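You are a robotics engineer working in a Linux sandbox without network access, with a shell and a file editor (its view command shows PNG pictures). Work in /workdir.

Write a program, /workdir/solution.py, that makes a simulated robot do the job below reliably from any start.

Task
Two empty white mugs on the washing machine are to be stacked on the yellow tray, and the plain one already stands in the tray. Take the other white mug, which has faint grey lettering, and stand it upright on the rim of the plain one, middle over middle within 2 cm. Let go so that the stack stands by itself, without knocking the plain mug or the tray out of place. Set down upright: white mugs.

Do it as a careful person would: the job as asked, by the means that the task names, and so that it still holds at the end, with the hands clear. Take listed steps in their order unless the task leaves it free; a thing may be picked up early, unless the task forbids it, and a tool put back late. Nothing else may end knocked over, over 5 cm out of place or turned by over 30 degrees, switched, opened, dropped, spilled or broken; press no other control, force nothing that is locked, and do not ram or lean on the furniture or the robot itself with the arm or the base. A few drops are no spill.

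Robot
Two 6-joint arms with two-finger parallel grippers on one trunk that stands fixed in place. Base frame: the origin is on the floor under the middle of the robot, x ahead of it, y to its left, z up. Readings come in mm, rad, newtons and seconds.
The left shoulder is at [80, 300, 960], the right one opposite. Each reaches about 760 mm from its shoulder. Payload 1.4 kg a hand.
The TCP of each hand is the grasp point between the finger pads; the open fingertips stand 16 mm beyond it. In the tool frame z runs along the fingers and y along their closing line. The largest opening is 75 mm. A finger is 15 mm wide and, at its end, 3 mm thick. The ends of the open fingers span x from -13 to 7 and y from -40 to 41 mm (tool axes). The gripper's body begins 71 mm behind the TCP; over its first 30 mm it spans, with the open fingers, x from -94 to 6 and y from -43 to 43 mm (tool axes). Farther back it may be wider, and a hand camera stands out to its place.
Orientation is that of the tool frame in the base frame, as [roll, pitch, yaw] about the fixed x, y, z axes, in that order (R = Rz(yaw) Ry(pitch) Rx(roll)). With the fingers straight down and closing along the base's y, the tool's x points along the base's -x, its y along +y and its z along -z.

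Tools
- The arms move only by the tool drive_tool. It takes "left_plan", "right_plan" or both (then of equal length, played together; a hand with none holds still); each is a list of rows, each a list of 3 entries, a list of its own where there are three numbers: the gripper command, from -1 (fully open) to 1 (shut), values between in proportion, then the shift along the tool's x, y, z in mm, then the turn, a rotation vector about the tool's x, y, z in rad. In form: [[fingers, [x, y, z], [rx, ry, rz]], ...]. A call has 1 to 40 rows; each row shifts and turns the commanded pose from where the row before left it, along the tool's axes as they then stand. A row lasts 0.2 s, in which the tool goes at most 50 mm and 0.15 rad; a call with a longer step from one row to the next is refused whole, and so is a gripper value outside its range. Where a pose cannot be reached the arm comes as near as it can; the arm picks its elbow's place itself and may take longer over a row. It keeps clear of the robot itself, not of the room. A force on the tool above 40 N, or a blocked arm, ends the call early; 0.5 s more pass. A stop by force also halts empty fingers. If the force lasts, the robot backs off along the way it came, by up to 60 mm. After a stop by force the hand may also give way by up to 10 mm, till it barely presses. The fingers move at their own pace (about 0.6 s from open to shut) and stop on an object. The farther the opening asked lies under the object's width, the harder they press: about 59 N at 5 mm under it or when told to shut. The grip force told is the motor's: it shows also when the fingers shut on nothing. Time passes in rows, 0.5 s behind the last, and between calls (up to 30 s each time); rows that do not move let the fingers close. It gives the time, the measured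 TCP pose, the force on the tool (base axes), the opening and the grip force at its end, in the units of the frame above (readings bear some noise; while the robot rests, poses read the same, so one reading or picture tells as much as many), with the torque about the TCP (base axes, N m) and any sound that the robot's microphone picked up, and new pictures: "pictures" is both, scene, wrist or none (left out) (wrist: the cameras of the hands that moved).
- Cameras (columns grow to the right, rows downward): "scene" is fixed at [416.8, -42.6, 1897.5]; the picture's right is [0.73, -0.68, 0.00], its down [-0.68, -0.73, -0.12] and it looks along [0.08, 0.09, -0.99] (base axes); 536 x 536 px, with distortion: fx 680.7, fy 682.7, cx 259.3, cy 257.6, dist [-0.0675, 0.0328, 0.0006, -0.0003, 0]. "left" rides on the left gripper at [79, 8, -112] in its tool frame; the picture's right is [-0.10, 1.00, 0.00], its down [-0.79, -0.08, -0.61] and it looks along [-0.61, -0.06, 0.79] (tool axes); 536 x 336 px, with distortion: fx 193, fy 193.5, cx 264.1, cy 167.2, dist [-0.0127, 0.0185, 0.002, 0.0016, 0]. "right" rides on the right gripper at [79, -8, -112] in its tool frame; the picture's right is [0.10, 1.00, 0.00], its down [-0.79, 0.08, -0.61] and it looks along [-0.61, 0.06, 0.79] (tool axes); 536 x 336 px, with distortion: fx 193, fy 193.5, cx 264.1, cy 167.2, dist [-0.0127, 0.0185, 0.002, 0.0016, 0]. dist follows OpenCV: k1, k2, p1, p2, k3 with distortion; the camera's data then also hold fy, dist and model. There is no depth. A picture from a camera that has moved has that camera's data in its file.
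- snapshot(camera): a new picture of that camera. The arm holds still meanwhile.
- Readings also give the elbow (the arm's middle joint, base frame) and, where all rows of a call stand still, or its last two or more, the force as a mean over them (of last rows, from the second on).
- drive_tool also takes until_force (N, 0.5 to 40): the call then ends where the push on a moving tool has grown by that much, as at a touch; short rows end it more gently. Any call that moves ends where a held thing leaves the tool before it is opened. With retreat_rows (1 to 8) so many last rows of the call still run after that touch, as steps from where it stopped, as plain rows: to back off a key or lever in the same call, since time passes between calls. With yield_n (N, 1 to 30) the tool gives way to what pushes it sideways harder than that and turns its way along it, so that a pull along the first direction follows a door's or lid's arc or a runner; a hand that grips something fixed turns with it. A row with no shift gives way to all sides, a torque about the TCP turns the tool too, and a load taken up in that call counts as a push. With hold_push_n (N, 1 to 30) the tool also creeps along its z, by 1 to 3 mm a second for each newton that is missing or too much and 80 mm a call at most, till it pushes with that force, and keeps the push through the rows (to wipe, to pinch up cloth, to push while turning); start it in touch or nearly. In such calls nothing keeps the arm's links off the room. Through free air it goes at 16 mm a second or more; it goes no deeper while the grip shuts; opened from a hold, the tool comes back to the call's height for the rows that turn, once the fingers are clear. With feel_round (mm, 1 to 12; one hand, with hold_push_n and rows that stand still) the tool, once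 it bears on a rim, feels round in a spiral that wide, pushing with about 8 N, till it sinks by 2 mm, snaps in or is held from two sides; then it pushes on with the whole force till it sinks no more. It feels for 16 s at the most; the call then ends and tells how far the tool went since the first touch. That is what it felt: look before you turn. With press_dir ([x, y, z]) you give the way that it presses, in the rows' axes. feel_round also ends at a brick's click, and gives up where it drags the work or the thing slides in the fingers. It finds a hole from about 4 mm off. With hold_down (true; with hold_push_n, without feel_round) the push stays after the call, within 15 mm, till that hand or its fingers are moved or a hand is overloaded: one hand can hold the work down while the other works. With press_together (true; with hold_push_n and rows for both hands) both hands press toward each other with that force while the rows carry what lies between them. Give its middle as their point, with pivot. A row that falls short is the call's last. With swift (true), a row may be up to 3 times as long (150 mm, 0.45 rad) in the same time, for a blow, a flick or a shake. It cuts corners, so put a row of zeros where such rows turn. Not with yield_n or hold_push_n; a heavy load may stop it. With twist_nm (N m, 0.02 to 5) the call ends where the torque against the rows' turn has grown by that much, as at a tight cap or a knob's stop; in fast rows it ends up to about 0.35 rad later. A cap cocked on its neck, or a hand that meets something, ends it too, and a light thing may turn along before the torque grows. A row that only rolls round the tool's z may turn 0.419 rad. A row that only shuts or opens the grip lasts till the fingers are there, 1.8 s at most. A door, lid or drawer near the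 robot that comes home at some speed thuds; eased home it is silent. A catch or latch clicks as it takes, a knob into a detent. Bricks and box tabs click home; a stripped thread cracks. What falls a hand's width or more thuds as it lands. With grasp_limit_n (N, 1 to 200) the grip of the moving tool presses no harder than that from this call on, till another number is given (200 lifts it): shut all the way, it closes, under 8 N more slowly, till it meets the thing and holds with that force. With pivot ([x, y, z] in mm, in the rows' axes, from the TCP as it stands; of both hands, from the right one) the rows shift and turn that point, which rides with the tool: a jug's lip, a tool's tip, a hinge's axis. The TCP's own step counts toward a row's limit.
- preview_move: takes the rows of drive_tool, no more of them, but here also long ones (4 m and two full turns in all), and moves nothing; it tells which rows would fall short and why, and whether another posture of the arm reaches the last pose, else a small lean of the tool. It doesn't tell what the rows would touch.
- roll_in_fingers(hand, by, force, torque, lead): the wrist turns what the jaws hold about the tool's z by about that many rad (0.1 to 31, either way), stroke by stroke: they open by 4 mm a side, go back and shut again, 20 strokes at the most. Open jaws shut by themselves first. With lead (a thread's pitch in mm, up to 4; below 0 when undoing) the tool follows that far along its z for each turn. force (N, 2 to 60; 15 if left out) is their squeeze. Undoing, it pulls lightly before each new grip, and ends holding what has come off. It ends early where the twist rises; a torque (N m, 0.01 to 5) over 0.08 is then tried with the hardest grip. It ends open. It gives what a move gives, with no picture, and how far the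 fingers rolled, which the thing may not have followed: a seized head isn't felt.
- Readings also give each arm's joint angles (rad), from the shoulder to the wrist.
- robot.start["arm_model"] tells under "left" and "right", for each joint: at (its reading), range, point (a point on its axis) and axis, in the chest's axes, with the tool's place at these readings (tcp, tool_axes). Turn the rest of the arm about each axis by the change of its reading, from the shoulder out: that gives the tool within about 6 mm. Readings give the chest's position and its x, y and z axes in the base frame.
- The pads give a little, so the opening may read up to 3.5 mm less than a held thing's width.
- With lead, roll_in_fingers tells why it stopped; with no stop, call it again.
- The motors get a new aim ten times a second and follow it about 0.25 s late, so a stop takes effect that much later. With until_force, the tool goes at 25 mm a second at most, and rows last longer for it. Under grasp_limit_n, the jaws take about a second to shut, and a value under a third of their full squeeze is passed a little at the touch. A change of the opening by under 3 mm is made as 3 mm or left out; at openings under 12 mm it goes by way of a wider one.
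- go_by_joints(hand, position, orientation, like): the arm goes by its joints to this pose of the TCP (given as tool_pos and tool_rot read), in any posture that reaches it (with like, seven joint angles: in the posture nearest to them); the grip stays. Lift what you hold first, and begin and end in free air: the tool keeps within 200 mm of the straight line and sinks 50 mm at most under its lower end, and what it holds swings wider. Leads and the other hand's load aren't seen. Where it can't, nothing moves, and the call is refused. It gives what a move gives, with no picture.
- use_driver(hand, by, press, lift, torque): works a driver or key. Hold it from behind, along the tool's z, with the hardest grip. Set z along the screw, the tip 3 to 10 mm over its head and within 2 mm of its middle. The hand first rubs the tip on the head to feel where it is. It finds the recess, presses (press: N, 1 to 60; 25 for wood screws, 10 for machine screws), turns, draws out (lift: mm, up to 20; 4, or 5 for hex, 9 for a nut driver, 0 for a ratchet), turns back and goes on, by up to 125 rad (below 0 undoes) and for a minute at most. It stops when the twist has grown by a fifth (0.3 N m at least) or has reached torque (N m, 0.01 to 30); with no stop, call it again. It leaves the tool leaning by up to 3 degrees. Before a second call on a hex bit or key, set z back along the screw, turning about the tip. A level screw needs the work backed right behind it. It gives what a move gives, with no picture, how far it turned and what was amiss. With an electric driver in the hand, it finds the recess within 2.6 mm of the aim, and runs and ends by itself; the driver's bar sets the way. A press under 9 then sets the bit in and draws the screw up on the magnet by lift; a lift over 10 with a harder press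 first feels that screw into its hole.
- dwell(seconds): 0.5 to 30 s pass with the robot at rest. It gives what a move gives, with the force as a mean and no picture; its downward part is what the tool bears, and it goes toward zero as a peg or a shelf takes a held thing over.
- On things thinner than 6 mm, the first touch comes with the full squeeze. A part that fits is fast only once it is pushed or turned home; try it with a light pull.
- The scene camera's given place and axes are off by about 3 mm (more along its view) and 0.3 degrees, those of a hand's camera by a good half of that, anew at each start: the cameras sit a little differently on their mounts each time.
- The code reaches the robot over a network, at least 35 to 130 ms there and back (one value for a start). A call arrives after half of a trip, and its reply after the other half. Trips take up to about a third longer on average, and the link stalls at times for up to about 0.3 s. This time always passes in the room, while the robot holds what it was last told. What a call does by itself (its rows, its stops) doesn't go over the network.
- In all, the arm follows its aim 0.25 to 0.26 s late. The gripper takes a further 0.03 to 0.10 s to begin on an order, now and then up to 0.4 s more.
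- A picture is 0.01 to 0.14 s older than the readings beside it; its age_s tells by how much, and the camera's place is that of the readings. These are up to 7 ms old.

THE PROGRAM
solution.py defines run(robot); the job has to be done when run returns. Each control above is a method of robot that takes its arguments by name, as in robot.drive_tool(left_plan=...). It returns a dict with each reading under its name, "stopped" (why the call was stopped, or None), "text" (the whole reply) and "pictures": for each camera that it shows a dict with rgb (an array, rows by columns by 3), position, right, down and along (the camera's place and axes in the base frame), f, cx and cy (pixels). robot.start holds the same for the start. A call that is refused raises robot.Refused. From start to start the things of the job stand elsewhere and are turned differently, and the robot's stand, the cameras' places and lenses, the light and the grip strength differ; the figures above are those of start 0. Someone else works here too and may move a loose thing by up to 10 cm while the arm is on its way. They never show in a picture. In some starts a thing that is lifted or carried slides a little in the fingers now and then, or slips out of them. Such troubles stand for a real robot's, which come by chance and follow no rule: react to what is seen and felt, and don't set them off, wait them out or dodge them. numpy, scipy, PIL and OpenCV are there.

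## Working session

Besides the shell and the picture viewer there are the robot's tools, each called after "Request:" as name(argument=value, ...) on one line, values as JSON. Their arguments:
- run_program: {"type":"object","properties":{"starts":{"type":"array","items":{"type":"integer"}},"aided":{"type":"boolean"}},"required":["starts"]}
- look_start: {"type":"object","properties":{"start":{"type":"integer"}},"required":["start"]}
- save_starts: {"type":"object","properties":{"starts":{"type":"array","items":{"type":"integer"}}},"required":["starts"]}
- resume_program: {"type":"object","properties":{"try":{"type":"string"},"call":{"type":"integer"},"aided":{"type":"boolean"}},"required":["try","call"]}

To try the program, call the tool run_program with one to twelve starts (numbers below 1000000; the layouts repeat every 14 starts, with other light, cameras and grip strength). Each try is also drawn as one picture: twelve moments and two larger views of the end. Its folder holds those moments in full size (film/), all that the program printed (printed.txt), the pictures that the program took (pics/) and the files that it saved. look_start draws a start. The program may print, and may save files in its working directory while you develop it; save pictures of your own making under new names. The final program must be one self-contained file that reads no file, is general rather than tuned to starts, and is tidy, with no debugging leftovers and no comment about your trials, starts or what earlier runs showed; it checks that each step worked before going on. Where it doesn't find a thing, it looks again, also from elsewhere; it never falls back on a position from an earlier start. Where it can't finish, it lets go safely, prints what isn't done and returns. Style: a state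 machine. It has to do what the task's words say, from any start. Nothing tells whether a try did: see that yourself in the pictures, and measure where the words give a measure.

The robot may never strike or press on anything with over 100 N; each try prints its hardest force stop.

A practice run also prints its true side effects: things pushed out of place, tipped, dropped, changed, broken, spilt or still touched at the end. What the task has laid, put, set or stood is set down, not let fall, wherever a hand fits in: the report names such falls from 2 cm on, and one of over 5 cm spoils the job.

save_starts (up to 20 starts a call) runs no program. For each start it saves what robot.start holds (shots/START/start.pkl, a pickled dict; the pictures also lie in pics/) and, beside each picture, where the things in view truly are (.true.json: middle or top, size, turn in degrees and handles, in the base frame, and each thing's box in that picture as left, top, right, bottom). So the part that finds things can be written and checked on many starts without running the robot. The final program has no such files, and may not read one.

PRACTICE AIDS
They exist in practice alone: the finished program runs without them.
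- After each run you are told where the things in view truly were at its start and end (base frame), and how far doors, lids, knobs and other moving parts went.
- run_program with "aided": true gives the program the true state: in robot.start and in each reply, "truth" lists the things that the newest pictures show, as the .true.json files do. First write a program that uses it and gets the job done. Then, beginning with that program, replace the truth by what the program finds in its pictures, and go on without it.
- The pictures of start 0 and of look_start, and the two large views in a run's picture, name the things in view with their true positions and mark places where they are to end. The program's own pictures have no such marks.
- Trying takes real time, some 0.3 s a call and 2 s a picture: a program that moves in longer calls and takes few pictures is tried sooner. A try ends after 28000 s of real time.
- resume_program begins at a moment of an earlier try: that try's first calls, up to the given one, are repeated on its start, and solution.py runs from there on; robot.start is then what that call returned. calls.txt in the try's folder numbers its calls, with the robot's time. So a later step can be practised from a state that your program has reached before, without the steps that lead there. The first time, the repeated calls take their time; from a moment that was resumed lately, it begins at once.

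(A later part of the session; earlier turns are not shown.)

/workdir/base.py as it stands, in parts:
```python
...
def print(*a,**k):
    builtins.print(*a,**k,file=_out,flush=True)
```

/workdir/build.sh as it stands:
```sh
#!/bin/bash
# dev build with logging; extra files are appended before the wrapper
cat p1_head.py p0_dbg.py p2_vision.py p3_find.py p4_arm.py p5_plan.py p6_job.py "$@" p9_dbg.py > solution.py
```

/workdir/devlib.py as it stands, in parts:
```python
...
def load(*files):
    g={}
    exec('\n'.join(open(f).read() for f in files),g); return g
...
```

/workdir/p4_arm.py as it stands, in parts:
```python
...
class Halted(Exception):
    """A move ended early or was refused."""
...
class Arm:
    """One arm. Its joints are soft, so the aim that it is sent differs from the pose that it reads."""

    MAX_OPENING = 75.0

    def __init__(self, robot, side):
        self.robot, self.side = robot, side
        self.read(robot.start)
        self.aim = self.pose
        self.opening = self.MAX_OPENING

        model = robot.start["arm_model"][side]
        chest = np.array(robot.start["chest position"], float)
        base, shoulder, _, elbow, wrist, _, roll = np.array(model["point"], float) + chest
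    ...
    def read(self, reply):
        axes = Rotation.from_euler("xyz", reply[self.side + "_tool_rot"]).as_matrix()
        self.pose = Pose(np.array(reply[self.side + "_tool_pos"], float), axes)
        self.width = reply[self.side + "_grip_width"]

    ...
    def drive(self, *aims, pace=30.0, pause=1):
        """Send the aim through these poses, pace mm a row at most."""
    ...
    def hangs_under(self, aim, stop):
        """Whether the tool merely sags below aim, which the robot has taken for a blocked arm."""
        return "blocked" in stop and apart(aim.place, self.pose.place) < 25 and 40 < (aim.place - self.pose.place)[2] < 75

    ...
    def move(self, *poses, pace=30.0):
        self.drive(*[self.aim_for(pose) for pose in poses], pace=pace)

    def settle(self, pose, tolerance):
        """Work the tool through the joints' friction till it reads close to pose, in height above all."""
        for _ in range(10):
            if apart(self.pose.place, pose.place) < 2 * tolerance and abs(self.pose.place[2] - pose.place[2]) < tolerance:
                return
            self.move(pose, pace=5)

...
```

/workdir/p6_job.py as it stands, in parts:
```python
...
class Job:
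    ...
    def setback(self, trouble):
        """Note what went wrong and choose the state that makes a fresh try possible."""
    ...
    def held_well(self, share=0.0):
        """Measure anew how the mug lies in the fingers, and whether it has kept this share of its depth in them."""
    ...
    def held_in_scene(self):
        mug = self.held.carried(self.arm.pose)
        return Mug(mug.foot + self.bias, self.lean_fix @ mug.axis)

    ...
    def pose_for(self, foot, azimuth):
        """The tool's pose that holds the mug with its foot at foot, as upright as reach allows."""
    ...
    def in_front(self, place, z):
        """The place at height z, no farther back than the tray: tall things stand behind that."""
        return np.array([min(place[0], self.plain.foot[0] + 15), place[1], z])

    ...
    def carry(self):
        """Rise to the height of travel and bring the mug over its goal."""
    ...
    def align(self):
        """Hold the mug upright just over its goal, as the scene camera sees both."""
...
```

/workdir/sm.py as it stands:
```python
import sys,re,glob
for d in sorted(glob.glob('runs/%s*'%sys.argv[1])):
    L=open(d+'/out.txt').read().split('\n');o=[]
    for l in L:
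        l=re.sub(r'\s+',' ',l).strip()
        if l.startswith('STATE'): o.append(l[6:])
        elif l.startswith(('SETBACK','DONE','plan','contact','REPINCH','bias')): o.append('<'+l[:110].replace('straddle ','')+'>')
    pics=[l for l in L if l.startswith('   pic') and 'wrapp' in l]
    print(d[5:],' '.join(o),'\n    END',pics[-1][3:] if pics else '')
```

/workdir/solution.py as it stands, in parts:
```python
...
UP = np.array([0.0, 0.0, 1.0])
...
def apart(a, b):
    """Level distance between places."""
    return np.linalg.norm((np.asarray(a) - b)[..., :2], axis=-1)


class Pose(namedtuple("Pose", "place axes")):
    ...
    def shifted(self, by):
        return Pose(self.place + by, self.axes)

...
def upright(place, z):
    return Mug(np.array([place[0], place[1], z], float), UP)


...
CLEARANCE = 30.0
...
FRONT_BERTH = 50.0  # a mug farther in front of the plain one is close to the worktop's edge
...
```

```bash
cd /workdir && grep -n "def carry" -A16 p6_job.py; grep -h "was blocked" runs/032_start148/*.txt | head -3 | cut -c1-600; python3 - <<'E'
import pickle
L=pickle.load(open('/workdir/runs/032_start148/log.pkl','rb'))
print(type(L), len(L))
for e in L:
    s=str(e)
    if 'was blocked' in s:
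        i=s.find('was blocked'); print(s[max(0,i-200):i+700]); break
E
```

```text
361:    def carry(self):
362-        """Rise to the height of travel and bring the mug over its goal."""
363-        arm, grip = self.arm, self.grip
364-        here = self.held_in_scene().foot
365-        height = max(here[2], self.goal.foot[2] + CLEARANCE + 4)
366-        if height > here[2] + 10:
367-            arm.move(self.pose_for(upright(here, height).foot, grip.pick),
368-                     self.pose_for(self.in_front(here, height), grip.pick), pace=20)
369-            if not self.held_well(0.3):
370-                return self.setback("the mug slid too far in the fingers as it was raised")
371-        arm.move(self.pose_for(upright(self.goal.foot, height).foot, grip.place), pace=25)
372-        return self.align
373-
374-    def align(self):
375-        """Hold the mug upright just over its goal, as the scene camera sees both."""
376-        for attempt in range(6):
377-            held_well = self.held_well()
   mv l 86.6 [ 523.6 -119.5 1072.8] lag [10.8 -2.4 61. ] [ -0.3 -10.2   0.4] F [-0.3  0.  -1.8] w 6.2 slack 18 stopped in row 7 (left hand): the arm was blocked; the commanded pose is now the measured one ['stops so far: 1']
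<class 'list'> 32
```

```bash
cd /workdir && for f in p4_arm p5_plan p6_job; do cp $f.py bak/${f}_v9.py; done; grep -n "def drive" -A40 p4_arm.py; grep -n "def lift" -A24 p6_job.py
```

```text
90:    def drive(self, *aims, pace=30.0, pause=1):
91-        """Send the aim through these poses, pace mm a row at most."""
92-        fingers = 1 - 2 * self.opening / self.MAX_OPENING
93-        rows, here = [], self.aim
94-        for aim in aims:
95-            shift, twist = aim.place - here.place, rotvec(here.axes.T @ aim.axes)
96-            count = int(np.ceil(max(np.linalg.norm(shift) / pace, np.linalg.norm(twist) / (0.0035 * pace), 1)))
97-            for i in range(count):
98-                axes = here.axes @ turn(twist * i / count)
99-                rows.append([fingers, (axes.T @ shift / count).tolist(), (twist / count).tolist()])
100-            here = aim
101-        rows += [[fingers, [0, 0, 0], [0, 0, 0]]] * pause
102-        for first in range(0, len(rows), 40):
103-            try:
104-                reply = self.robot.drive_tool(**{self.side + "_plan": rows[first:first + 40]})
105-            except self.robot.Refused as refusal:
106-                raise Halted(str(refusal)) from refusal
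107-            self.read(reply)
108-            dbg_move(self, reply, here)
109-            short = [float(length) for length in re.findall(r"short by ([\d.]+) mm", reply["text"])]
110-            if reply["stopped"] or short:
111-                self.aim = self.pose
112-                harmless = self.hangs_under(here, reply["stopped"]) if reply["stopped"] else max(short) < 8
113-                if harmless and first + 40 >= len(rows):
114-                    return
115-                raise Halted(reply["stopped"] or "out of reach")
116-        self.aim = here
117-
118-    def hangs_under(self, aim, stop):
119-        """Whether the tool merely sags below aim, which the robot has taken for a blocked arm."""
120-        return "blocked" in stop and apart(aim.place, self.pose.place) < 25 and 40 < (aim.place - self.pose.place)[2] < 75
121-
122-    def aim_for(self, pose):
123-        """The aim that brings the tool to pose if it trails the aim as it does now."""
124-        swing = turn(wrap(azimuth_of(pose.place - self.base) - azimuth_of(self.pose.place - self.base)) * UP)
125-        lag = swing @ self.aim.axes @ self.pose.axes.T @ swing.T
126-        return self.within_reach(Pose(pose.place + swing @ (self.aim.place - self.pose.place), lag @ pose.axes), 3.0)
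127-
128-    def move(self, *poses, pace=30.0):
129-        self.drive(*[self.aim_for(pose) for pose in poses], pace=pace)
130-
341:    def lift(self):
342-        """Take up the mug's weight, against the arm's sag, and raise it away from the edges of tray and worktop."""
343-        arm = self.arm
344-        self.moves += 1
345-        self.plain_hidden, self.reseats = False, 0
346-        at_home = apart(self.lettered.foot, self.home.foot) < MUG_RADIUS
347-        in_front, beside, _ = self.plain.foot - self.lettered.foot
348-        lacking = np.clip([in_front - FRONT_BERTH, TRAY_BERTH - abs(beside), 0], 0, 55)
349-        aside = at_home * lacking * [1, -np.sign(beside), 0]
350-        outward = heading(azimuth_of(arm.aim.place - arm.base))
351-        loaded = Pose(arm.aim.place + SAG_OUT * outward + SAG_DOWN * UP,
352-                      turn(SAG_PITCH * np.cross(outward, UP)) @ arm.aim.axes)
353-        arm.drive(arm.within_reach(loaded, 3), arm.within_reach(loaded.shifted(12 * UP), 3),
354-                  arm.within_reach(loaded.shifted(55 * UP - 8 * outward + aside), 6), pace=12.5)
355-        if at_home:
356-            self.home = upright(self.held_in_scene().foot, WORKTOP_Z)
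357-        if not self.held_well(0.3):
358-            return self.setback("the mug slid too far in the fingers as it was lifted")
359-        return self.carry
360-
361-    def carry(self):
362-        """Rise to the height of travel and bring the mug over its goal."""
363-        arm, grip = self.arm, self.grip
364-        here = self.held_in_scene().foot
365-        height = max(here[2], self.goal.foot[2] + CLEARANCE + 4)
```

```bash
cd /workdir && python3 - <<'E'
import re
s=open('p4_arm.py').read()
old=s[s.index("            short = [float(length)"):s.index("        self.aim = here\n\n    def hangs_under")]
new='''            stop = reply["stopped"]
            short = [float(length) for length in re.findall(r"short by ([\\d.]+) mm", reply["text"])]
            if stop or short:
                self.aim = self.pose
                if stop and self.hangs_under(here, stop):
                    return self.drive(here, pace=self.CREEP) if pace > self.CREEP else None
                if stop or max(short) >= 8 or first + 40 < len(rows):
                    raise Halted(stop or "out of reach")
                return
'''
s=s.replace(old,new)
s=s.replace('''    MAX_OPENING = 75.0
''','''    MAX_OPENING = 75.0
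    CREEP = 5.0  # mm a row
''')
s=s.replace("self.move(pose, pace=5)","self.move(pose, pace=self.CREEP)")
s=s.replace('''        return "blocked" in stop and apart(aim.place, self.pose.place) < 25 and 40 < (aim.place - self.pose.place)[2] < 75
''','''        sag = aim.place[2] - self.pose.place[2]
        return "blocked" in stop and apart(aim.place, self.pose.place) < 25 and 40 < sag < 75
''')
open('p4_arm.py','w').write(s)

s=open('p6_job.py').read()
old=s[s.index("    def carry(self):"):s.index("    def align(self):")]
new='''    def carry(self):
        """Raise the mug till it is at the height of travel, then bring it over its goal."""
        arm, grip = self.arm, self.grip
        height = self.goal.foot[2] + CLEARANCE + 4
        for _ in range(4):
            here = self.held_in_scene().foot
            if here[2] > height - 14:
                arm.move(self.pose_for(upright(self.goal.foot, max(here[2], height)).foot, grip.place), pace=25)
                return self.align
            arm.move(self.pose_for(upright(here, height).foot, grip.pick),
                     self.pose_for(self.in_front(here, height), grip.pick), pace=20)
            if not self.held_well(0.3):
                return self.setback("the mug slid too far in the fingers as it was raised")
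        return self.setback("the mug could not be raised high enough")

'''
s=s.replace(old,new)
s=s.replace('''        in_front, beside, _ = self.plain.foot - self.lettered.foot
        lacking = np.clip([in_front - FRONT_BERTH,''','''        ahead, beside, _ = self.plain.foot - self.lettered.foot
        lacking = np.clip([ahead - FRONT_BERTH,''')
open('p6_job.py','w').write(s)
E
sed -n 100,128p p4_arm.py; ./build.sh; python3 -c "import ast; ast.parse(open('solution.py').read())"; python3 -m pyflakes solution.py 2>&1 | head
```

```text
                rows.append([fingers, (axes.T @ shift / count).tolist(), (twist / count).tolist()])
            here = aim
        rows += [[fingers, [0, 0, 0], [0, 0, 0]]] * pause
        for first in range(0, len(rows), 40):
            try:
                reply = self.robot.drive_tool(**{self.side + "_plan": rows[first:first + 40]})
            except self.robot.Refused as refusal:
                raise Halted(str(refusal)) from refusal
            self.read(reply)
            dbg_move(self, reply, here)
            stop = reply["stopped"]
            short = [float(length) for length in re.findall(r"short by ([\d.]+) mm", reply["text"])]
            if stop or short:
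                self.aim = self.pose
                if stop and self.hangs_under(here, stop):
                    return self.drive(here, pace=self.CREEP) if pace > self.CREEP else None
                if stop or max(short) >= 8 or first + 40 < len(rows):
                    raise Halted(stop or "out of reach")
                return
        self.aim = here

    def hangs_under(self, aim, stop):
        """Whether the tool merely sags below aim, which the robot has taken for a blocked arm."""
        sag = aim.place[2] - self.pose.place[2]
        return "blocked" in stop and apart(aim.place, self.pose.place) < 25 and 40 < sag < 75

    def aim_for(self, pose):
        """The aim that brings the tool to pose if it trails the aim as it does now."""
        swing = turn(wrap(azimuth_of(pose.place - self.base) - azimuth_of(self.pose.place - self.base)) * UP)
python3.13: No module named pyflakes
```

Request:
run_program(starts=[148,78,84,156,140,87], aided=true)

```text
start 148: the program ran to its end; ended at 154 s after 113 calls; force stops 0; side effects: none; picture: runs/033_start148/film.png
truly, at the start (base frame, mm): wrapped mug blank middle [546.0, -137.0, 898.0], turned 90.0 degrees; plain mug middle [567.0, 80.0, 902.0], turned 90.0 degrees; washing machine start button middle [384.0, -255.0, 760.0], slid to -0.0 (shut 0.0, open 2.0); tumble dryer start button middle [364.0, 385.0, 760.0], slid to -0.0 (shut 0.0, open 2.0); washing machine soap drawer middle [467.0, 186.0, 770.0], slid to 0.0 (shut 0.0, open 200.0); washing machine power button middle [384.0, -150.0, 760.0], slid to -0.0 (shut 0.0, open 2.0); tumble dryer power button middle [364.0, 490.0, 760.0], slid to -0.0 (shut 0.0, open 2.0); finished work tray middle [550.0, 80.0, 865.0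], turned -180.0 degrees; lint roller middle [520.0, 550.0, 876.0], turned 100.0 degrees; washing machine program dial middle [376.0, 5.0, 776.0], turned to -0.0 degrees (shut 0.0, open 315.0); laundry detergent middle [740.0, -120.0, 991.0], turned -90.0 degrees; fabric softener middle [760.0, 120.0, 981.0], turned -100.0 degrees
truly, at the end (base frame, mm): wrapped mug blank middle [565.0, 87.0, 999.0], turned 107.0 degrees; plain mug middle [567.0, 80.0, 902.0], turned 90.0 degrees; washing machine start button middle [384.0, -255.0, 760.0], slid to -0.0 (shut 0.0, open 2.0); washing machine soap drawer middle [467.0, 186.0, 770.0], slid to 0.0 (shut 0.0, open 200.0); washing machine power button middle [384.0, -150.0, 760.0], slid to -0.0 (shut 0.0, open 2.0); lint roller middle [520.0, 550.0, 876.0], turned 100.0 degrees; finished work tray middle [550.0, 80.0, 865.0], turned 180.0 degrees; washing machine program dial middle [376.0, 5.0, 776.0], turned to -0.0 degrees (shut 0.0, open 315.0)
truly, parts that move: washing machine start button slides from 0 (shut) to 2 (open) mm: -0 at the start, -0 to -0 on the way, -0 at the end; tumble dryer start button slides from 0 (shut) to 2 (open) mm: -0 at the start, -0 to -0 on the way, -0 at the end; washing machine soap drawer slides from 0 (shut) to 200 (open) mm: 0 at the start, 0 to 0 on the way, 0 at the end; washing machine power button slides from 0 (shut) to 2 (open) mm: -0 at the start, -0 to -0 on the way, -0 at the end; tumble dryer power button slides from 0 (shut) to 2 (open) mm: -0 at the start, -0 to -0 on the way, -0 at the end; washing machine program dial turns from 0 (shut) to 315 (open) degrees: -0 at the start, -0 to -0 on the way, -0 at the end
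Setback: the mug could not be raised high enough
Done: the mug stands on the plain one, 2 mm from its middle.

start 78: the program ran to its end; ended at 75 s after 53 calls; force stops 0; side effects: none; picture: runs/033_start78/film.png
truly, at the start (base frame, mm): wrapped mug blank middle [546.0, -137.0, 898.0], turned 90.0 degrees; plain mug middle [567.0, 80.0, 902.0], turned 90.0 degrees; washing machine start button middle [384.0, -255.0, 760.0], slid to -0.0 (shut 0.0, open 2.0); tumble dryer start button middle [364.0, 385.0, 760.0], slid to -0.0 (shut 0.0, open 2.0); washing machine soap drawer middle [467.0, 186.0, 770.0], slid to 0.0 (shut 0.0, open 200.0); washing machine power button middle [384.0, -150.0, 760.0], slid to -0.0 (shut 0.0, open 2.0); tumble dryer power button middle [364.0, 490.0, 760.0], slid to -0.0 (shut 0.0, open 2.0); finished work tray middle [550.0, 80.0, 865.0], turned -180.0 degrees; washing machine program dial middle [376.0, 5.0, 776.0], turned to -0.0 degrees (shut 0.0, open 315.0); lint roller middle [520.0, 550.0, 876.0], turned 100.0 degrees; laundry detergent middle [740.0, -120.0, 991.0], turned -90.0 degrees; fabric softener middle [760.0, 120.0, 981.0], turned -100.0 degrees
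truly, at the end (base frame, mm): wrapped mug blank middle [566.0, 81.0, 999.0], turned 91.0 degrees; plain mug middle [567.0, 80.0, 902.0], turned 90.0 degrees; washing machine start button middle [384.0, -255.0, 760.0], slid to -0.0 (shut 0.0, open 2.0); washing machine soap drawer middle [467.0, 186.0, 770.0], slid to 0.0 (shut 0.0, open 200.0); washing machine power button middle [384.0, -150.0, 760.0], slid to -0.0 (shut 0.0, open 2.0); finished work tray middle [550.0, 80.0, 865.0], turned 180.0 degrees; lint roller middle [520.0, 550.0, 876.0], turned 100.0 degrees; washing machine program dial middle [376.0, 5.0, 776.0], turned to -0.0 degrees (shut 0.0, open 315.0)
truly, parts that move: washing machine start button slides from 0 (shut) to 2 (open) mm: -0 at the start, -0 to -0 on the way, -0 at the end; tumble dryer start button slides from 0 (shut) to 2 (open) mm: -0 at the start, -0 to -0 on the way, -0 at the end; washing machine soap drawer slides from 0 (shut) to 200 (open) mm: 0 at the start, 0 to 0 on the way, 0 at the end; washing machine power button slides from 0 (shut) to 2 (open) mm: -0 at the start, -0 to -0 on the way, -0 at the end; tumble dryer power button slides from 0 (shut) to 2 (open) mm: -0 at the start, -0 to -0 on the way, -0 at the end; washing machine program dial turns from 0 (shut) to 315 (open) degrees: -0 at the start, -0 to -0 on the way, -0 at the end
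Done: the mug stands on the plain one, 1 mm from its middle.

start 84: the program ran to its end; ended at 62 s after 49 calls; force stops 0; side effects: none; picture: runs/033_start84/film.png
truly, at the start (base frame, mm): wrapped mug blank middle [582.0, -97.0, 898.0], turned 90.0 degrees; plain mug middle [617.0, 130.0, 902.0], turned 90.0 degrees; washing machine start button middle [434.0, -205.0, 760.0], slid to -0.0 (shut 0.0, open 2.0); washing machine soap drawer middle [517.0, 236.0, 770.0], slid to 0.0 (shut 0.0, open 200.0); tumble dryer start button middle [414.0, 435.0, 760.0], slid to -0.0 (shut 0.0, open 2.0); washing machine power button middle [434.0, -100.0, 760.0], slid to -0.0 (shut 0.0, open 2.0); finished work tray middle [600.0, 130.0, 865.0], turned -180.0 degrees; washing machine program dial middle [426.0, 55.0, 776.0], turned to -0.0 degrees (shut 0.0, open 315.0); tumble dryer power button middle [414.0, 540.0, 760.0], slid to -0.0 (shut 0.0, open 2.0); lint roller middle [570.0, 600.0, 876.0], turned 100.0 degrees; fabric softener middle [810.0, 170.0, 981.0], turned -100.0 degrees
truly, at the end (base frame, mm): wrapped mug blank middle [618.0, 137.0, 999.0], turned 111.0 degrees; plain mug middle [617.0, 130.0, 902.0], turned 90.0 degrees; washing machine start button middle [434.0, -205.0, 760.0], slid to -0.0 (shut 0.0, open 2.0); washing machine soap drawer middle [517.0, 236.0, 770.0], slid to 0.0 (shut 0.0, open 200.0); washing machine power button middle [434.0, -100.0, 760.0], slid to -0.0 (shut 0.0, open 2.0); washing machine program dial middle [426.0, 55.0, 776.0], turned to -0.0 degrees (shut 0.0, open 315.0); finished work tray middle [600.0, 130.0, 865.0], turned -180.0 degrees; lint roller middle [570.0, 600.0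, 876.0], turned 100.0 degrees
truly, parts that move: washing machine start button slides from 0 (shut) to 2 (open) mm: -0 at the start, -0 to -0 on the way, -0 at the end; washing machine soap drawer slides from 0 (shut) to 200 (open) mm: 0 at the start, 0 to 0 on the way, 0 at the end; tumble dryer start button slides from 0 (shut) to 2 (open) mm: -0 at the start, -0 to -0 on the way, -0 at the end; washing machine power button slides from 0 (shut) to 2 (open) mm: -0 at the start, -0 to -0 on the way, -0 at the end; washing machine program dial turns from 0 (shut) to 315 (open) degrees: -0 at the start, -0 to -0 on the way, -0 at the end; tumble dryer power button slides from 0 (shut) to 2 (open) mm: -0 at the start, -0 to -0 on the way, -0 at the end
Done: the mug stands on the plain one, 2 mm from its middle.

start 156: the program ran to its end; ended at 140 s after 91 calls; force stops 0; side effects: none; picture: runs/033_start156/film.png
truly, at the start (base frame, mm): wrapped mug blank middle [562.0, -200.0, 898.0], turned 90.0 degrees; plain mug middle [517.0, 130.0, 902.0], turned 90.0 degrees; washing machine soap drawer middle [417.0, 236.0, 770.0], slid to 0.0 (shut 0.0, open 200.0); washing machine start button middle [334.0, -205.0, 760.0], slid to -0.0 (shut 0.0, open 2.0); finished work tray middle [500.0, 130.0, 865.0], turned -180.0 degrees; washing machine power button middle [334.0, -100.0, 760.0], slid to -0.0 (shut 0.0, open 2.0); washing machine program dial middle [326.0, 55.0, 776.0], turned to -0.0 degrees (shut 0.0, open 315.0); lint roller middle [470.0, 600.0, 876.0], turned 100.0 degrees; fabric softener middle [710.0, 170.0, 981.0], turned -100.0 degrees; laundry detergent middle [690.0, -70.0, 991.0], turned -90.0 degrees;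 lid middle [710.0, 170.0, 1098.0], turned -100.0 degrees; lid middle [690.0, -70.0, 1116.0], turned -90.0 degrees
truly, at the end (base frame, mm): wrapped mug blank middle [524.0, 136.0, 999.0], turned 118.0 degrees; plain mug middle [517.0, 130.0, 902.0], turned 90.0 degrees; tumble dryer start button middle [314.0, 435.0, 760.0], slid to -0.0 (shut 0.0, open 2.0); washing machine soap drawer middle [417.0, 236.0, 770.0], slid to 0.0 (shut 0.0, open 200.0); washing machine start button middle [334.0, -205.0, 760.0], slid to -0.0 (shut 0.0, open 2.0); finished work tray middle [500.0, 130.0, 865.0], turned 180.0 degrees; washing machine power button middle [334.0, -100.0, 760.0], slid to -0.0 (shut 0.0, open 2.0); washing machine program dial middle [326.0, 55.0, 776.0], turned to -0.0 degrees (shut 0.0, open 315.0); fabric softener middle [710.0, 170.0, 981.0], turned -100.0 degrees; lid middle [710.0, 170.0, 1098.0], turned -100.0 degrees
truly, parts that move: washing machine soap drawer slides from 0 (shut) to 200 (open) mm: 0 at the start, 0 to 0 on the way, 0 at the end; washing machine start button slides from 0 (shut) to 2 (open) mm: -0 at the start, -0 to -0 on the way, -0 at the end; washing machine power button slides from 0 (shut) to 2 (open) mm: -0 at the start, -0 to -0 on the way, -0 at the end; washing machine program dial turns from 0 (shut) to 315 (open) degrees: -0 at the start, -0 to -0 on the way, -0 at the end; tumble dryer start button slides from 0 (shut) to 2 (open) mm: -0 at the start, -0 to -0 on the way, -0 at the end
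Setback: the mug was lost from its place as the fingers came down
Done: the mug stands on the plain one, 9 mm from its middle.

start 140: the program ran to its end; ended at 127 s after 88 calls; force stops 0; side effects: none; picture: runs/033_start140/film.png
truly, at the start (base frame, mm): wrapped mug blank middle [582.0, -97.0, 898.0], turned 90.0 degrees; plain mug middle [617.0, 130.0, 902.0], turned 90.0 degrees; washing machine start button middle [434.0, -205.0, 760.0], slid to -0.0 (shut 0.0, open 2.0); washing machine soap drawer middle [517.0, 236.0, 770.0], slid to 0.0 (shut 0.0, open 200.0); tumble dryer start button middle [414.0, 435.0, 760.0], slid to -0.0 (shut 0.0, open 2.0); washing machine power button middle [434.0, -100.0, 760.0], slid to -0.0 (shut 0.0, open 2.0); finished work tray middle [600.0, 130.0, 865.0], turned -180.0 degrees; washing machine program dial middle [426.0, 55.0, 776.0], turned to -0.0 degrees (shut 0.0, open 315.0); tumble dryer power button middle [414.0, 540.0, 760.0], slid to -0.0 (shut 0.0, open 2.0); lint roller middle [570.0, 600.0, 876.0], turned 100.0 degrees; fabric softener middle [810.0, 170.0, 981.0], turned -100.0 degrees
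truly, at the end (base frame, mm): wrapped mug blank middle [614.0, 141.0, 999.0], turned 117.0 degrees; plain mug middle [617.0, 130.0, 902.0], turned 90.0 degrees; washing machine start button middle [434.0, -205.0, 760.0], slid to -0.0 (shut 0.0, open 2.0); washing machine soap drawer middle [517.0, 236.0, 770.0], slid to 0.0 (shut 0.0, open 200.0); washing machine power button middle [434.0, -100.0, 760.0], slid to -0.0 (shut 0.0, open 2.0); washing machine program dial middle [426.0, 55.0, 776.0], turned to -0.0 degrees (shut 0.0, open 315.0); finished work tray middle [600.0, 130.0, 865.0], turned -180.0 degrees; lint roller middle [570.0, 600.0, 876.0], turned 100.0 degrees
truly, parts that move: washing machine start button slides from 0 (shut) to 2 (open) mm: -0 at the start, -0 to -0 on the way, -0 at the end; washing machine soap drawer slides from 0 (shut) to 200 (open) mm: 0 at the start, 0 to 0 on the way, 0 at the end; tumble dryer start button slides from 0 (shut) to 2 (open) mm: -0 at the start, -0 to -0 on the way, -0 at the end; washing machine power button slides from 0 (shut) to 2 (open) mm: -0 at the start, -0 to -0 on the way, -0 at the end; washing machine program dial turns from 0 (shut) to 315 (open) degrees: -0 at the start, -0 to -0 on the way, -0 at the end; tumble dryer power button slides from 0 (shut) to 2 (open) mm: -0 at the start, -0 to -0 on the way, -0 at the end
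Setback: the mug was lost from its place as the fingers came down
Done: the mug stands on the plain one, 3 mm from its middle.

start 87: the program ran to its end; ended at 62 s after 41 calls; force stops 0; side effects: none; picture: runs/033_start87/film.png
truly, at the start (base frame, mm): wrapped mug blank middle [591.0, -67.0, 898.0], turned 90.0 degrees; plain mug middle [567.0, 130.0, 902.0], turned 90.0 degrees; washing machine soap drawer middle [467.0, 236.0, 770.0], slid to 0.0 (shut 0.0, open 200.0); washing machine start button middle [384.0, -205.0, 760.0], slid to -0.0 (shut 0.0, open 2.0); tumble dryer start button middle [364.0, 435.0, 760.0], slid to -0.0 (shut 0.0, open 2.0); finished work tray middle [550.0, 130.0, 865.0], turned -180.0 degrees; washing machine power button middle [384.0, -100.0, 760.0], slid to -0.0 (shut 0.0, open 2.0); washing machine program dial middle [376.0, 55.0, 776.0], turned to -0.0 degrees (shut 0.0, open 315.0); tumble dryer power button middle [364.0, 540.0, 760.0], slid to -0.0 (shut 0.0, open 2.0); lint roller middle [520.0, 600.0, 876.0], turned 100.0 degrees; fabric softener middle [760.0, 170.0, 981.0], turned -100.0 degrees; laundry detergent middle [740.0, -70.0, 991.0], turned -90.0 degrees; lid middle [760.0, 170.0, 1098.0], turned -100.0 degrees
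truly, at the end (base frame, mm): wrapped mug blank middle [568.0, 137.0, 999.0], turned 112.0 degrees; plain mug middle [567.0, 130.0, 902.0], turned 90.0 degrees; washing machine start button middle [384.0, -205.0, 760.0], slid to -0.0 (shut 0.0, open 2.0); washing machine soap drawer middle [467.0, 236.0, 770.0], slid to 0.0 (shut 0.0, open 200.0); washing machine power button middle [384.0, -100.0, 760.0], slid to -0.0 (shut 0.0, open 2.0); finished work tray middle [550.0, 130.0, 865.0], turned -180.0 degrees; washing machine program dial middle [376.0, 55.0, 776.0], turned to -0.0 degrees (shut 0.0, open 315.0); lint roller middle [520.0, 600.0, 876.0], turned 100.0 degrees; tumble dryer program dial middle [356.0, 695.0, 776.0], turned to -0.0 degrees (shut 0.0, open 315.0)
truly, parts that move: washing machine soap drawer slides from 0 (shut) to 200 (open) mm: 0 at the start, 0 to 0 on the way, 0 at the end; washing machine start button slides from 0 (shut) to 2 (open) mm: -0 at the start, -0 to -0 on the way, -0 at the end; tumble dryer start button slides from 0 (shut) to 2 (open) mm: -0 at the start, -0 to -0 on the way, -0 at the end; washing machine power button slides from 0 (shut) to 2 (open) mm: -0 at the start, -0 to -0 on the way, -0 at the end; washing machine program dial turns from 0 (shut) to 315 (open) degrees: -0 at the start, -0 to -0 on the way, -0 at the end; tumble dryer power button slides from 0 (shut) to 2 (open) mm: -0 at the start, -0 to -0 on the way, -0 at the end; tumble dryer program dial turns from 0 (shut) to 315 (open) degrees: -0 at the start, -0 to -0 on the way, -0 at the end
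Done: the mug stands on the plain one, 3 mm from its middle.
```

```bash
cd /workdir && python3 sm.py 033; grep -n "STATE lift" -A28 runs/033_start148/out.txt | cut -c1-200 | grep -v "lost " | sed -n 1,90p
```

```text
033_start140 clear_view survey plan <plan handle 0 [609.3 129.5 951. ] left 1 [ 33. -34.4 -13.2]> approach straddle <SETBACK the mug was lost from its place as the fingers came down> withdraw survey plan <plan handle -3 [584.4 -78.7 850. ] right -1 [56. 6.9 8.8]> approach straddle <bias [ 9.6 -2.1 5.6] [3.7 0.3]> pinch lift carry align lower release withdraw survey plan <plan handle -3 [609.3 129.5 951. ] left 1 [ 33. -32.3 -13.2]> approach straddle <bias [ 4.9 12.5 -28.9] [-6.3 2.1]> pinch lift carry align lower <contact gap -2.6> release withdraw survey inspect <DONE 3.2595365951544495> 
    END pic 28 scene  wrapp [599 133 951] yaw 27 tilt 0 plain [600 130 854] yaw 0 tilt 0
033_start148 clear_view survey plan <plan handle 0 [550.7 82.2 951. ] left 1 [ 39. -29.3 -29.6]> approach straddle <bias [ 6.9 26.7 -40.6] [-4.2 7.6]> pinch lift carry <SETBACK the mug could not be raised high enough> put_back lower release withdraw survey plan <plan handle 6 [550.7 82.2 951. ] left 1 [ 36. -29.7 -19.6]> approach straddle <bias [ 7.1 24.7 -42.4] [-4.1 7.4]> pinch lift carry align lower <contact gap -3.7> release withdraw survey inspect <DONE 2.470166969644132> 
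    END pic 27 scene  wrapp [549 82 951] yaw 17 tilt 0 plain [550 80 854] yaw 0 tilt 0
033_start156 clear_view survey plan <plan handle 6 [500.9 -74.6 850. ] right -1 [56. 6.3 2.4]> approach straddle <SETBACK the mug was lost from its place as the fingers came down> withdraw survey plan <plan handle 0 [516. -70.6 850. ] right -1 [56. 17.7 22.2]> approach straddle <bias [ 7.1 -5.9 4.7] [ 4.2 -1.2]> pinch lift carry align lower release withdraw survey plan <plan handle 0 [504.5 127.1 951. ] left 1 [ 50. -35.1 -16.4]> approach straddle <bias [ 6.7 -6.1 -0.2] [ 1. -1.8]> pinch lift carry align lower <contact gap 1.1> release withdraw survey inspect <DONE 9.225626777441875> 
    END pic 29 scene  wrapp [509 128 951] yaw 28 tilt 0 plain [500 130 854] yaw 0 tilt 0
033_start78 clear_view survey plan <plan handle 0 [549.5 84.8 951. ] left 1 [ 39. -29.2 -29.4]> approach straddle <bias [ 7.3 28.5 -40.9] [-3.6 7.3]> pinch lift carry align lower <contact gap -5.3> release withdraw survey inspect <DONE 1.2811762427146476> 
    END pic 18 scene  wrapp [549 81 951] yaw 1 tilt 0 plain [550 80 854] yaw 0 tilt 0
033_start84 clear_view survey plan <plan handle -3 [600.8 139.4 951. ] left 1 [ 33. -34. -22.4]> approach straddle <bias [ -0.7 27.5 -26.7] [-5.8 2.1]> pinch lift carry align lower <contact gap 0.5> release withdraw survey inspect <DONE 2.422306943102478> 
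    END pic 16 scene  wrapp [602 131 951] yaw 21 tilt 0 plain [600 130 854] yaw 0 tilt 0
033_start87 clear_view survey plan <plan handle -3 [554.6 132.9 951. ] left 1 [ 39. -31.5 -14.3]> approach straddle <bias [ 4.2 14.2 -16.7] [-2.2 2.6]> pinch lift carry align lower <contact gap -1.5> release withdraw survey inspect <DONE 3.3771576807385815> 
    END pic 14 scene  wrapp [552 131 951] yaw 22 tilt 0 plain [550 130 854] yaw 0 tilt 0
49:STATE lift
50-   mv l 38.9 [ 533.8 -123.7 1027.4] lag [ 8.6 -0.9 24.7] [-0.5 -4.5  0.2] F [ 0.   0.4 -3. ] w 6.6 slack 29  
51-   pic 7 left  wrapp [531 -141 899] yaw 5 tilt 0 plain [550 80 854] yaw 0 tilt 0
52-   fit hand [ 524.5 -170.   943.4] d [ 1.4 -2.3  1.7] lean [-6.   9.5] match 0.58 seen 0.89
53-   held [ -0.6 -36.5   9. ] [-0.5  1.7] depth 8.0
54-STATE carry
55-   mv l 41.8 [ 525.3 -118.7 1084.2] lag [ 7.9 -2.4 55. ] [-0.4 -9.4  0.3] F [-0.8  0.3 -2. ] w 6.6 slack 18 stopped in row 7 (left hand): the arm was blocked; the commanded pose is now the measured
56-   mv l 45.5 [ 528.3 -121.1 1088.9] lag [ 4.1 -2.6 50.3] [-0.9 -7.7  0.1] F [-1.5  0.2 -1.8] w 6.6 slack 18 stopped in row 13 (left hand): the arm was blocked; the commanded pose is now the measure
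57-   pic 8 left  wrapp [529 -142 959] yaw 5 tilt 5 plain [550 80 854] yaw 0 tilt 0
58-   fit hand [ 524.9 -166.1 1003. ] d [-1.1  2.2 -1.9] lean [-9.5  8. ] match 0.55 seen 0.86
59-   held [  0.6 -37.3   7.7] [1.6 0.4] depth 7.5
60-   mv l 47.9 [ 521.6 -115.2 1062.8] lag [ 3.8  2.5 51.4] [-1.1 -7.7  0.1] F [-2.1  0.4 -2.4] w 6.6 slack 25 stopped in row 4 (left hand): the arm was blocked; the commanded pose is now the measured
61-   mv l 51.4 [ 521.  -113.  1064.1] lag [ 5.7  1.3 50.1] [-0.9 -7.6  0.4] F [-0.6 -1.  -1.8] w 6.6 slack 25 stopped in row 12 (left hand): the arm was blocked; the commanded pose is now the measure
62-   pic 9 left  wrapp [517 -133 936] yaw 4 tilt 3 plain [550 80 854] yaw 0 tilt 0
63-   fit hand [ 511.9 -154.4  976.9] d [ 0.   0.2 -0. ] lean [-5.8  5.7] match 0.64 seen 0.86
64-   held [  1.  -37.2   7.7] [1.9 0.3] depth 7.5
65-   mv l 53.9 [ 512.5 -104.7 1068.7] lag [ 5.6  1.9 44. ] [-1.2 -6.5  0.3] F [-2.3  0.3 -1.8] w 6.6 slack 21 stopped in row 5 (left hand): the arm was blocked; the commanded pose is now the measured
66-   mv l 56.5 [ 518.7 -107.9 1086. ] lag [-1.2  0.2 26.7] [-0.3 -3.2  0.1] F [-2.4  0.1 -6. ] w 6.6 slack 21  ['stops so far: 5']
67-   pic 10 left  wrapp [514 -130 956] yaw 5 tilt 1 plain [550 80 854] yaw 0 tilt 0
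68-   fit hand [ 509.3 -151.1  999.7] d [-0.   0.7 -0.4] lean [-5.5  6.9] match 0.60 seen 0.86
69-   held [  0.9 -37.2   7.4] [ 2.1 -0. ] depth 7.4
70-   mv l 58.3 [ 515.2 -103.5 1112.9] lag [-0.8  0.  26.7] [-0.4 -3.3  0.1] F [ 8.4 -0.4  1.5] w 6.6 slack 22  ['stops so far: 5']
71-   pic 11 left  wrapp [513 -129 983] yaw 5 tilt 4 plain [550 80 854] yaw 0 tilt 0
72-   fit hand [ 509.4 -151.4 1028.5] d [ 0.3 -0.8  0.1] lean [-7.8  9.7] match 0.63 seen 0.86
73-   held [  0.9 -37.5   7.3] [1.7 0.1] depth 7.2
74-SETBACK the mug could not be raised high enough
75-STATE put_back
76-   mv l 60.7 [ 532.9 -122.1 1038.2] lag [0.8 0.3 4.7] [-0.4 -1.1  0.2] F [-7.9 -0.3 -3.6] w 6.6 slack 37  ['stops so far: 5']
77-STATE lower
--
153:STATE lift
154-   mv l 118.8 [ 530.3 -117.8 1009.6] lag [10.4 -2.  40.9] [-0.4 -6.3  0.2] F [-1.6  0.  -1.3] w 7.1 slack 31 stopped in row 8 (left hand): the arm was blocked; the commanded pose is now the measur
155-   mv l 121.8 [ 530.6 -117.4 1009.6] lag [10.4 -2.5 40.9] [-0.8 -6.6  0.2] F [-0.5 -0.  -1.3] w 7.0 slack 31 stopped in row 10 (left hand): the arm was blocked; the commanded pose is now the measu
156-   pic 19 left  wrapp [522 -132 884] yaw 7 tilt 4 plain [550 80 854] yaw 0 tilt 0
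157-   fit hand [ 514.6 -159.   925.9] d [ 1.7 -3.   1.8] lean [-2.3  6.8] match 0.63 seen 0.89
158-   held [ -1.5 -36.6  10.9] [-1.8  2.1] depth 9.6
159-STATE carry
160-   mv l 124.9 [ 515.7 -104.2 1068.6] lag [ 7.2 -3.1 45.7] [-0.3 -6.3 -0. ] F [-1.7 -0.  -1.6] w 7.0 slack 24 stopped in row 8 (left hand): the arm was blocked; the commanded pose is now the measur
161-   mv l 127.7 [ 519.4 -109.2 1098.6] lag [ 1.1 -1.8 15.7] [-0.4 -2.1  0.1] F [-6.3  1.2 -7.1] w 7.0 slack 24  ['stops so far: 10']
162-   pic 20 left  wrapp [518 -129 971] yaw 7 tilt 3 plain [550 80 854] yaw 0 tilt 0
163-   fit hand [ 512.5 -152.7 1014.5] d [-0.5  1.8 -1. ] lean [-8.2  7.9] match 0.66 seen 0.86
164-   held [ -1.  -36.8  10.3] [-0.7  1.2] depth 9.6
165-   mv l 130.7 [ 552.3   99.5 1105.5] lag [-1.7  1.  20.5] [ 0.7 -1.6 -0.3] F [ 6.4 -0.4  0.1] w 7.0 slack 66  ['stops so far: 10']
166-STATE align
167-   pic 21 left  wrapp [547 66 983] yaw 18 tilt 4 plain [550 80 854] yaw 0 tilt 0
168-   fit hand [ 547.8   51.3 1024.3] d [ 2.2 -0.9  0.8] lean [-5.8  9. ] match 0.61 seen 0.89
169-   held [ -1.3 -37.   10.8] [-2.3  1.1] depth 10.1
170-   pic 22 scene  wrapp [547 66 983] yaw 18 tilt 4 plain [550 80 854] yaw 0 tilt 0
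171-   fit above [546.  65. 982.] d [ -8.8 -11.    0.1] lean [2.5 2.9] match 0.64 seen 0.87
172-   off goal [ -4.6 -17.2  31. ] bias [ -1.8  13.7 -42.4]
173-   fit below [550.3  82.5 854. ] d [-0.4  0.3  0. ] lean [ 0. -0.] match 0.77 seen 0.29
174-   mv l 133.0 [ 550.6  111.3 1095.6] lag [ 0.5  3.  24.1] [ 1.  -2.6 -0. ] F [ 6.3 -0.9  0.6] w 7.0 slack 78  ['stops so far: 10']
175-   pic 23 left  wrapp [545 79 973] yaw 17 tilt 1 plain [550 80 854] yaw 0 tilt 0
176-   fit hand [ 547.7   67.5 1012.3] d [-0.2  0.1  0.4] lean [-7.  6.] match 0.63 seen 0.89
177-   held [ -1.1 -37.   11.2] [-2.   1.1] depth 10.5
178-   pic 24 scene  wrapp [545 79 973] yaw 17 tilt 1 plain [550 80 854] yaw 0 tilt 0
179-   fit above [545.4  80.5 969.8] d [-0.5 -0.8  0. ] lean [1.2 0.3] match 0.62 seen 0.75
180-   off goal [-5.2 -1.8 18.8] bias [ -2.2  12.9 -42.4]
181-   fit below [550.3  82.3 854. ] d [-0.4  0.   0. ] lean [ 0. -0.] match 0.77 seen 0.23
```

```bash
cd /workdir && grep -n "SETBACK" -B16 runs/033_start156/out.txt | cut -c1-170; echo; tail -42 runs/033_start156/out.txt | cut -c1-170; echo;  grep -n "SETBACK" -B16 runs/033_start140/out.txt | cut -c1-170
```

```text
1-STATE clear_view
2-   mv l 1.8 [ 312.9  330.1 1005.9] lag [-2.8  0.1 -1.1] [-0.3  0.2 -0.1] F [ 2.3 -0.4  1.7] w 75.0 slack 158  
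3-   mv r 3.7 [ 312.4 -330.2 1004. ] lag [-2.3 -0.2  0.8] [0.3 0.5 0.2] F [1.7 0.8 1. ] w 75.0 slack 158  
4-STATE survey
5-   pic 0 scene  wrapp [545 -200 850] yaw 0 tilt 0 plain [500 130 854] yaw 0 tilt 0
6-   survey [506.  127.5 850. ] [ 550.6 -205.5  850. ]
7-STATE plan
8-   plan handle 6 [500.9 -74.6 850. ] right -1 [56.   6.3  2.4]
9-STATE approach
10-   mv r 12.3 [ 508.  -248.7 1009.8] lag [0.1 1.  0. ] [ 0.  -0.2 -0.1] F [ 4.6 -1.   2.2] w 43.9 slack 83  
11-   pic 1 right  wrapp [545 -200 850] yaw 0 tilt 0 plain [500 130 854] yaw 0 tilt 0
12-   fit hand [ 540.6 -195.5  841.2] d [-9.9 10.  -8.8] lean [ 3.4 -2.1] match 0.69 seen 1.00
13-STATE straddle
14-   mv r 14.4 [ 539.5 -240.1  965.1] lag [ 4.3  2.6 -0.9] [ 0.5 -0.3 -0.1] F [-5.2  0.6 -1.5] w 43.9 slack 70  
15-   pic 2 right  wrapp [527 -102 850] yaw 0 tilt 0 plain [500 130 854] yaw 0 tilt 0
16-   fit hand [ 507.8 -208.3  817.9] d [-32.9 -12.8 -23.4] lean [12.   3.5] match 0.28 seen 0.76
17:SETBACK the mug was lost from its place as the fingers came down

   lost -9.0 gap 30.5
   mv l 119.9 [ 512.   168.  1057.1] lag [ 7.   0.3 12.6] [-0.7 -3.4 -0.1] F [ 2.4  0.3 -1. ] w 5.8 slack 28  
   lost 0.0 gap 25.6
   mv l 120.9 [ 513.6  168.1 1045.5] lag [ 5.7  0.  21.2] [-0.5 -4.4 -0.1] F [8.  0.4 0.5] w 5.8 slack 32  
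   lost 0.0 gap 14.0
   mv l 122.0 [ 512.4  168.3 1043.1] lag [ 5.6 -0.2 20.6] [-0.5 -4.6 -0.2] F [ 6.6 -0.7  1.5] w 5.8 slack 39  
   lost 0.0 gap 11.6
   mv l 123.0 [ 512.4  168.3 1040.2] lag [ 5.5 -0.4 20.5] [-0.5 -4.4 -0.2] F [ 5.9  0.2 -0.9] w 4.8 slack 42  
   lost 0.0 gap 8.7
   mv l 124.0 [ 510.9  168.9 1036.6] lag [ 7.1 -0.7 21.1] [-0.4 -4.4 -0.3] F [ 5.2 -0.3 -0.4] w 4.8 slack 43  
   lost 0.0 gap 5.1
   mv l 125.0 [ 511.7  167.8 1035.7] lag [ 7.5 -0.2 19. ] [-0.5 -4.3 -0.4] F [ 4.2  0.4 -0.4] w 4.8 slack 44  
   lost 2.1 gap 4.2
   mv l 126.0 [ 513.2  169.1 1033.6] lag [ 6.9 -1.4 18.1] [-0.6 -4.1 -0.1] F [ 5.9 -0.8  0.4] w 4.8 slack 46  
   lost 0.0 gap 2.1
   mv l 127.1 [ 512.9  168.7 1033.4] lag [ 6.4 -2.1 15.3] [-0.7 -3.7  0.1] F [ 2.5  0.1 -1.2] w 4.8 slack 47  
   lost 2.8 gap 1.9
   mv l 128.1 [ 513.   168.2 1033.2] lag [ 5.7 -2.4 12.5] [-0.8 -3.3  0.1] F [ 1.9  0.  -0.7] w 4.8 slack 48  
   lost 5.6 gap 1.7
   mv l 129.1 [ 512.2  167.4 1033.3] lag [ 5.6 -1.6  9.4] [-0.8 -2.5  0.2] F [10.6 -0.7  4.6] w 4.8 slack 49  
   lost 8.7 gap 1.8
   mv l 130.2 [ 512.5  168.3 1033.1] lag [ 5.4 -1.8  6.6] [-0.8 -1.9  0.1] F [-5.2 -1.  -3.7] w 4.8 slack 47  
   lost 11.5 gap 1.6
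   pic 27 left  wrapp [505 130 954] yaw 28 tilt 5 plain [500 130 854] yaw 0 tilt 0
   fit hand [507.7 129.  952.4] d [ 7.  -2.9 -0.4] lean [-3.9  1.2] match 0.49 seen 1.00
   held [ -2.7 -38.   17.8] [-11.6   3.1] depth 15.9
   contact gap 1.1
   pic 28 scene  wrapp [505 130 954] yaw 28 tilt 5 plain [500 130 854] yaw 0 tilt 0
   fit above [513.8 125.3 951.1] d [1.1 1.3 0.1] lean [-4.8  1.9] match 0.73 seen 0.58
   off goal [ 9.3 -1.7  0.1] bias [ 6.1 -3.7 -1.4]
STATE release
   mv l 135.0 [ 512.2  168.3 1032.9] lag [ 5.7 -1.7  6.8] [-1.  -1.9  0.1] F [-1.3  0.2 -1.4] w 43.9 slack 47  
STATE withdraw
   mv l 137.8 [ 469.7  174.7 1115.6] lag [-1.6 -0.2  2.5] [-0.  -0.6  0.1] F [3.3 0.8 3.7] w 43.9 slack 87  
   mv l 140.2 [ 311.6  328.9 1007.1] lag [-2.9  0.9  0.2] [-0.2  0.3 -0.1] F [-0.5  0.4 -1. ] w 43.9 slack 159  
STATE survey
   pic 29 scene  wrapp [509 128 951] yaw 28 tilt 0 plain [500 130 854] yaw 0 tilt 0
   survey None None
STATE inspect
   top [513.6 125.7 951.1] 0.3036784821173763
   fit below [504.5 127.  854. ] d [-0.1 -0.1  0. ] lean [-0.  0.] match 0.75 seen 0.35
DONE 9.225626777441875

3-   mv r 3.7 [ 313.5 -330.2 1004.6] lag [-3.4 -0.3  0.3] [0.4 0.5 0.2] F [2.4 1.  1.2] w 75.0 slack 158  
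4-STATE survey
5-   pic 0 scene  wrapp [565 -97 850] yaw 0 tilt 0 plain [600 130 854] yaw 0 tilt 0
6-   survey [610.5 130.1 850. ] [573.4 -99.9 850. ]
7-STATE plan
8-   plan handle 0 [609.3 129.5 951. ] left 1 [ 33.  -34.4 -13.2]
9-STATE approach
10-   mv l 10.5 [ 555.5  -43.8 1027. ] lag [ 1.4 -0.7 -4.6] [ 0.1  0.3 -0.2] F [ 6.  -0.   1.9] w 43.9 slack 53  
11-   pic 1 left  wrapp [565 -97 850] yaw 0 tilt 0 plain [600 130 854] yaw 0 tilt 0
12-   fit hand [ 574.3 -119.2  879.9] d [  0.9 -19.3  29.9] lean [-5.6  2.5] match 0.64 seen 0.81
13-STATE straddle
14-   mv l 13.3 [ 568.7  -75.4 1014.7] lag [6.  0.9 0.2] [ 0.3 -0.5  0.1] F [-7.3 -0.3 -1. ] w 43.9 slack 45  
15-   mv l 14.5 [ 576.2  -79.2 1025.8] lag [ 2.3  1.2 -6.2] [0.2 0.5 0.2] F [-6.   0.3 -1.2] w 43.9 slack 42  
16-   mv l 15.7 [ 575.1  -77.6 1020. ] lag [ 0.5  0.9 -6.7] [0.2 0.7 0.1] F [4.  0.1 2.9] w 43.9 slack 44  
17-   pic 2 left  wrapp [562 -194 850] yaw -1 tilt 0 plain [600 130 854] yaw 0 tilt 0
18-   fit hand [ 555.3 -154.9  889.9] d [-19.  -35.8   9.9] lean [-6.   1.7] match 0.39 seen 0.75
19:SETBACK the mug was lost from its place as the fingers came down
```

```bash
cd /workdir && python3 - <<'E'
s=open('p4_arm.py').read()
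old='''                if stop and self.hangs_under(here, stop):
                    return self.drive(here, pace=self.CREEP) if pace > self.CREEP else None
                if stop or max(short) >= 8 or first + 40 < len(rows):
                    raise Halted(stop or "out of reach")
                return
'''
new='''                harmless = self.hangs_under(here, stop) if stop else max(short) < 8
                if not harmless or first + 40 < len(rows):
                    raise Halted(stop or "out of reach")
                if stop and pace > self.CREEP:
                    self.drive(here, here.shifted(-self.EASE * UP), pace=self.CREEP)
                return
'''
assert old in s
s=s.replace(old,new)
s=s.replace('''    CREEP = 5.0  # mm a row
''','''    CREEP = 5.0  # the slowest pace, in mm a row
    EASE = 10.0  # by how much the aim can sink while the joints' friction holds the tool
''')
open('p4_arm.py','w').write(s)

s=open('p6_job.py').read()
old=s[s.index("    def carry(self):"):s.index("    def align(self):")]
new='''    def carry(self):
        """Raise the mug till it is at the height of travel, then bring it over its goal."""
        arm, grip = self.arm, self.grip
        height = self.goal.foot[2] + CLEARANCE + 4
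        here, rises = self.held_in_scene().foot, 0
        while here[2] < height - 14:
            if rises == 4:
                return self.setback("the mug could not be raised high enough")
            arm.move(self.pose_for(upright(here, height).foot, grip.pick),
                     self.pose_for(self.in_front(here, height), grip.pick), pace=20)
            if not self.held_well(0.3):
                return self.setback("the mug slid too far in the fingers as it was raised")
            here, rises = self.held_in_scene().foot, rises + 1
        arm.move(self.pose_for(upright(self.goal.foot, max(here[2], height)).foot, grip.place), pace=25)
        return self.align

'''
s=s.replace(old,new)
open('p6_job.py','w').write(s)
E
./build.sh; python3 -c "import ast; ast.parse(open('solution.py').read())"
```

```text
(no output)
```

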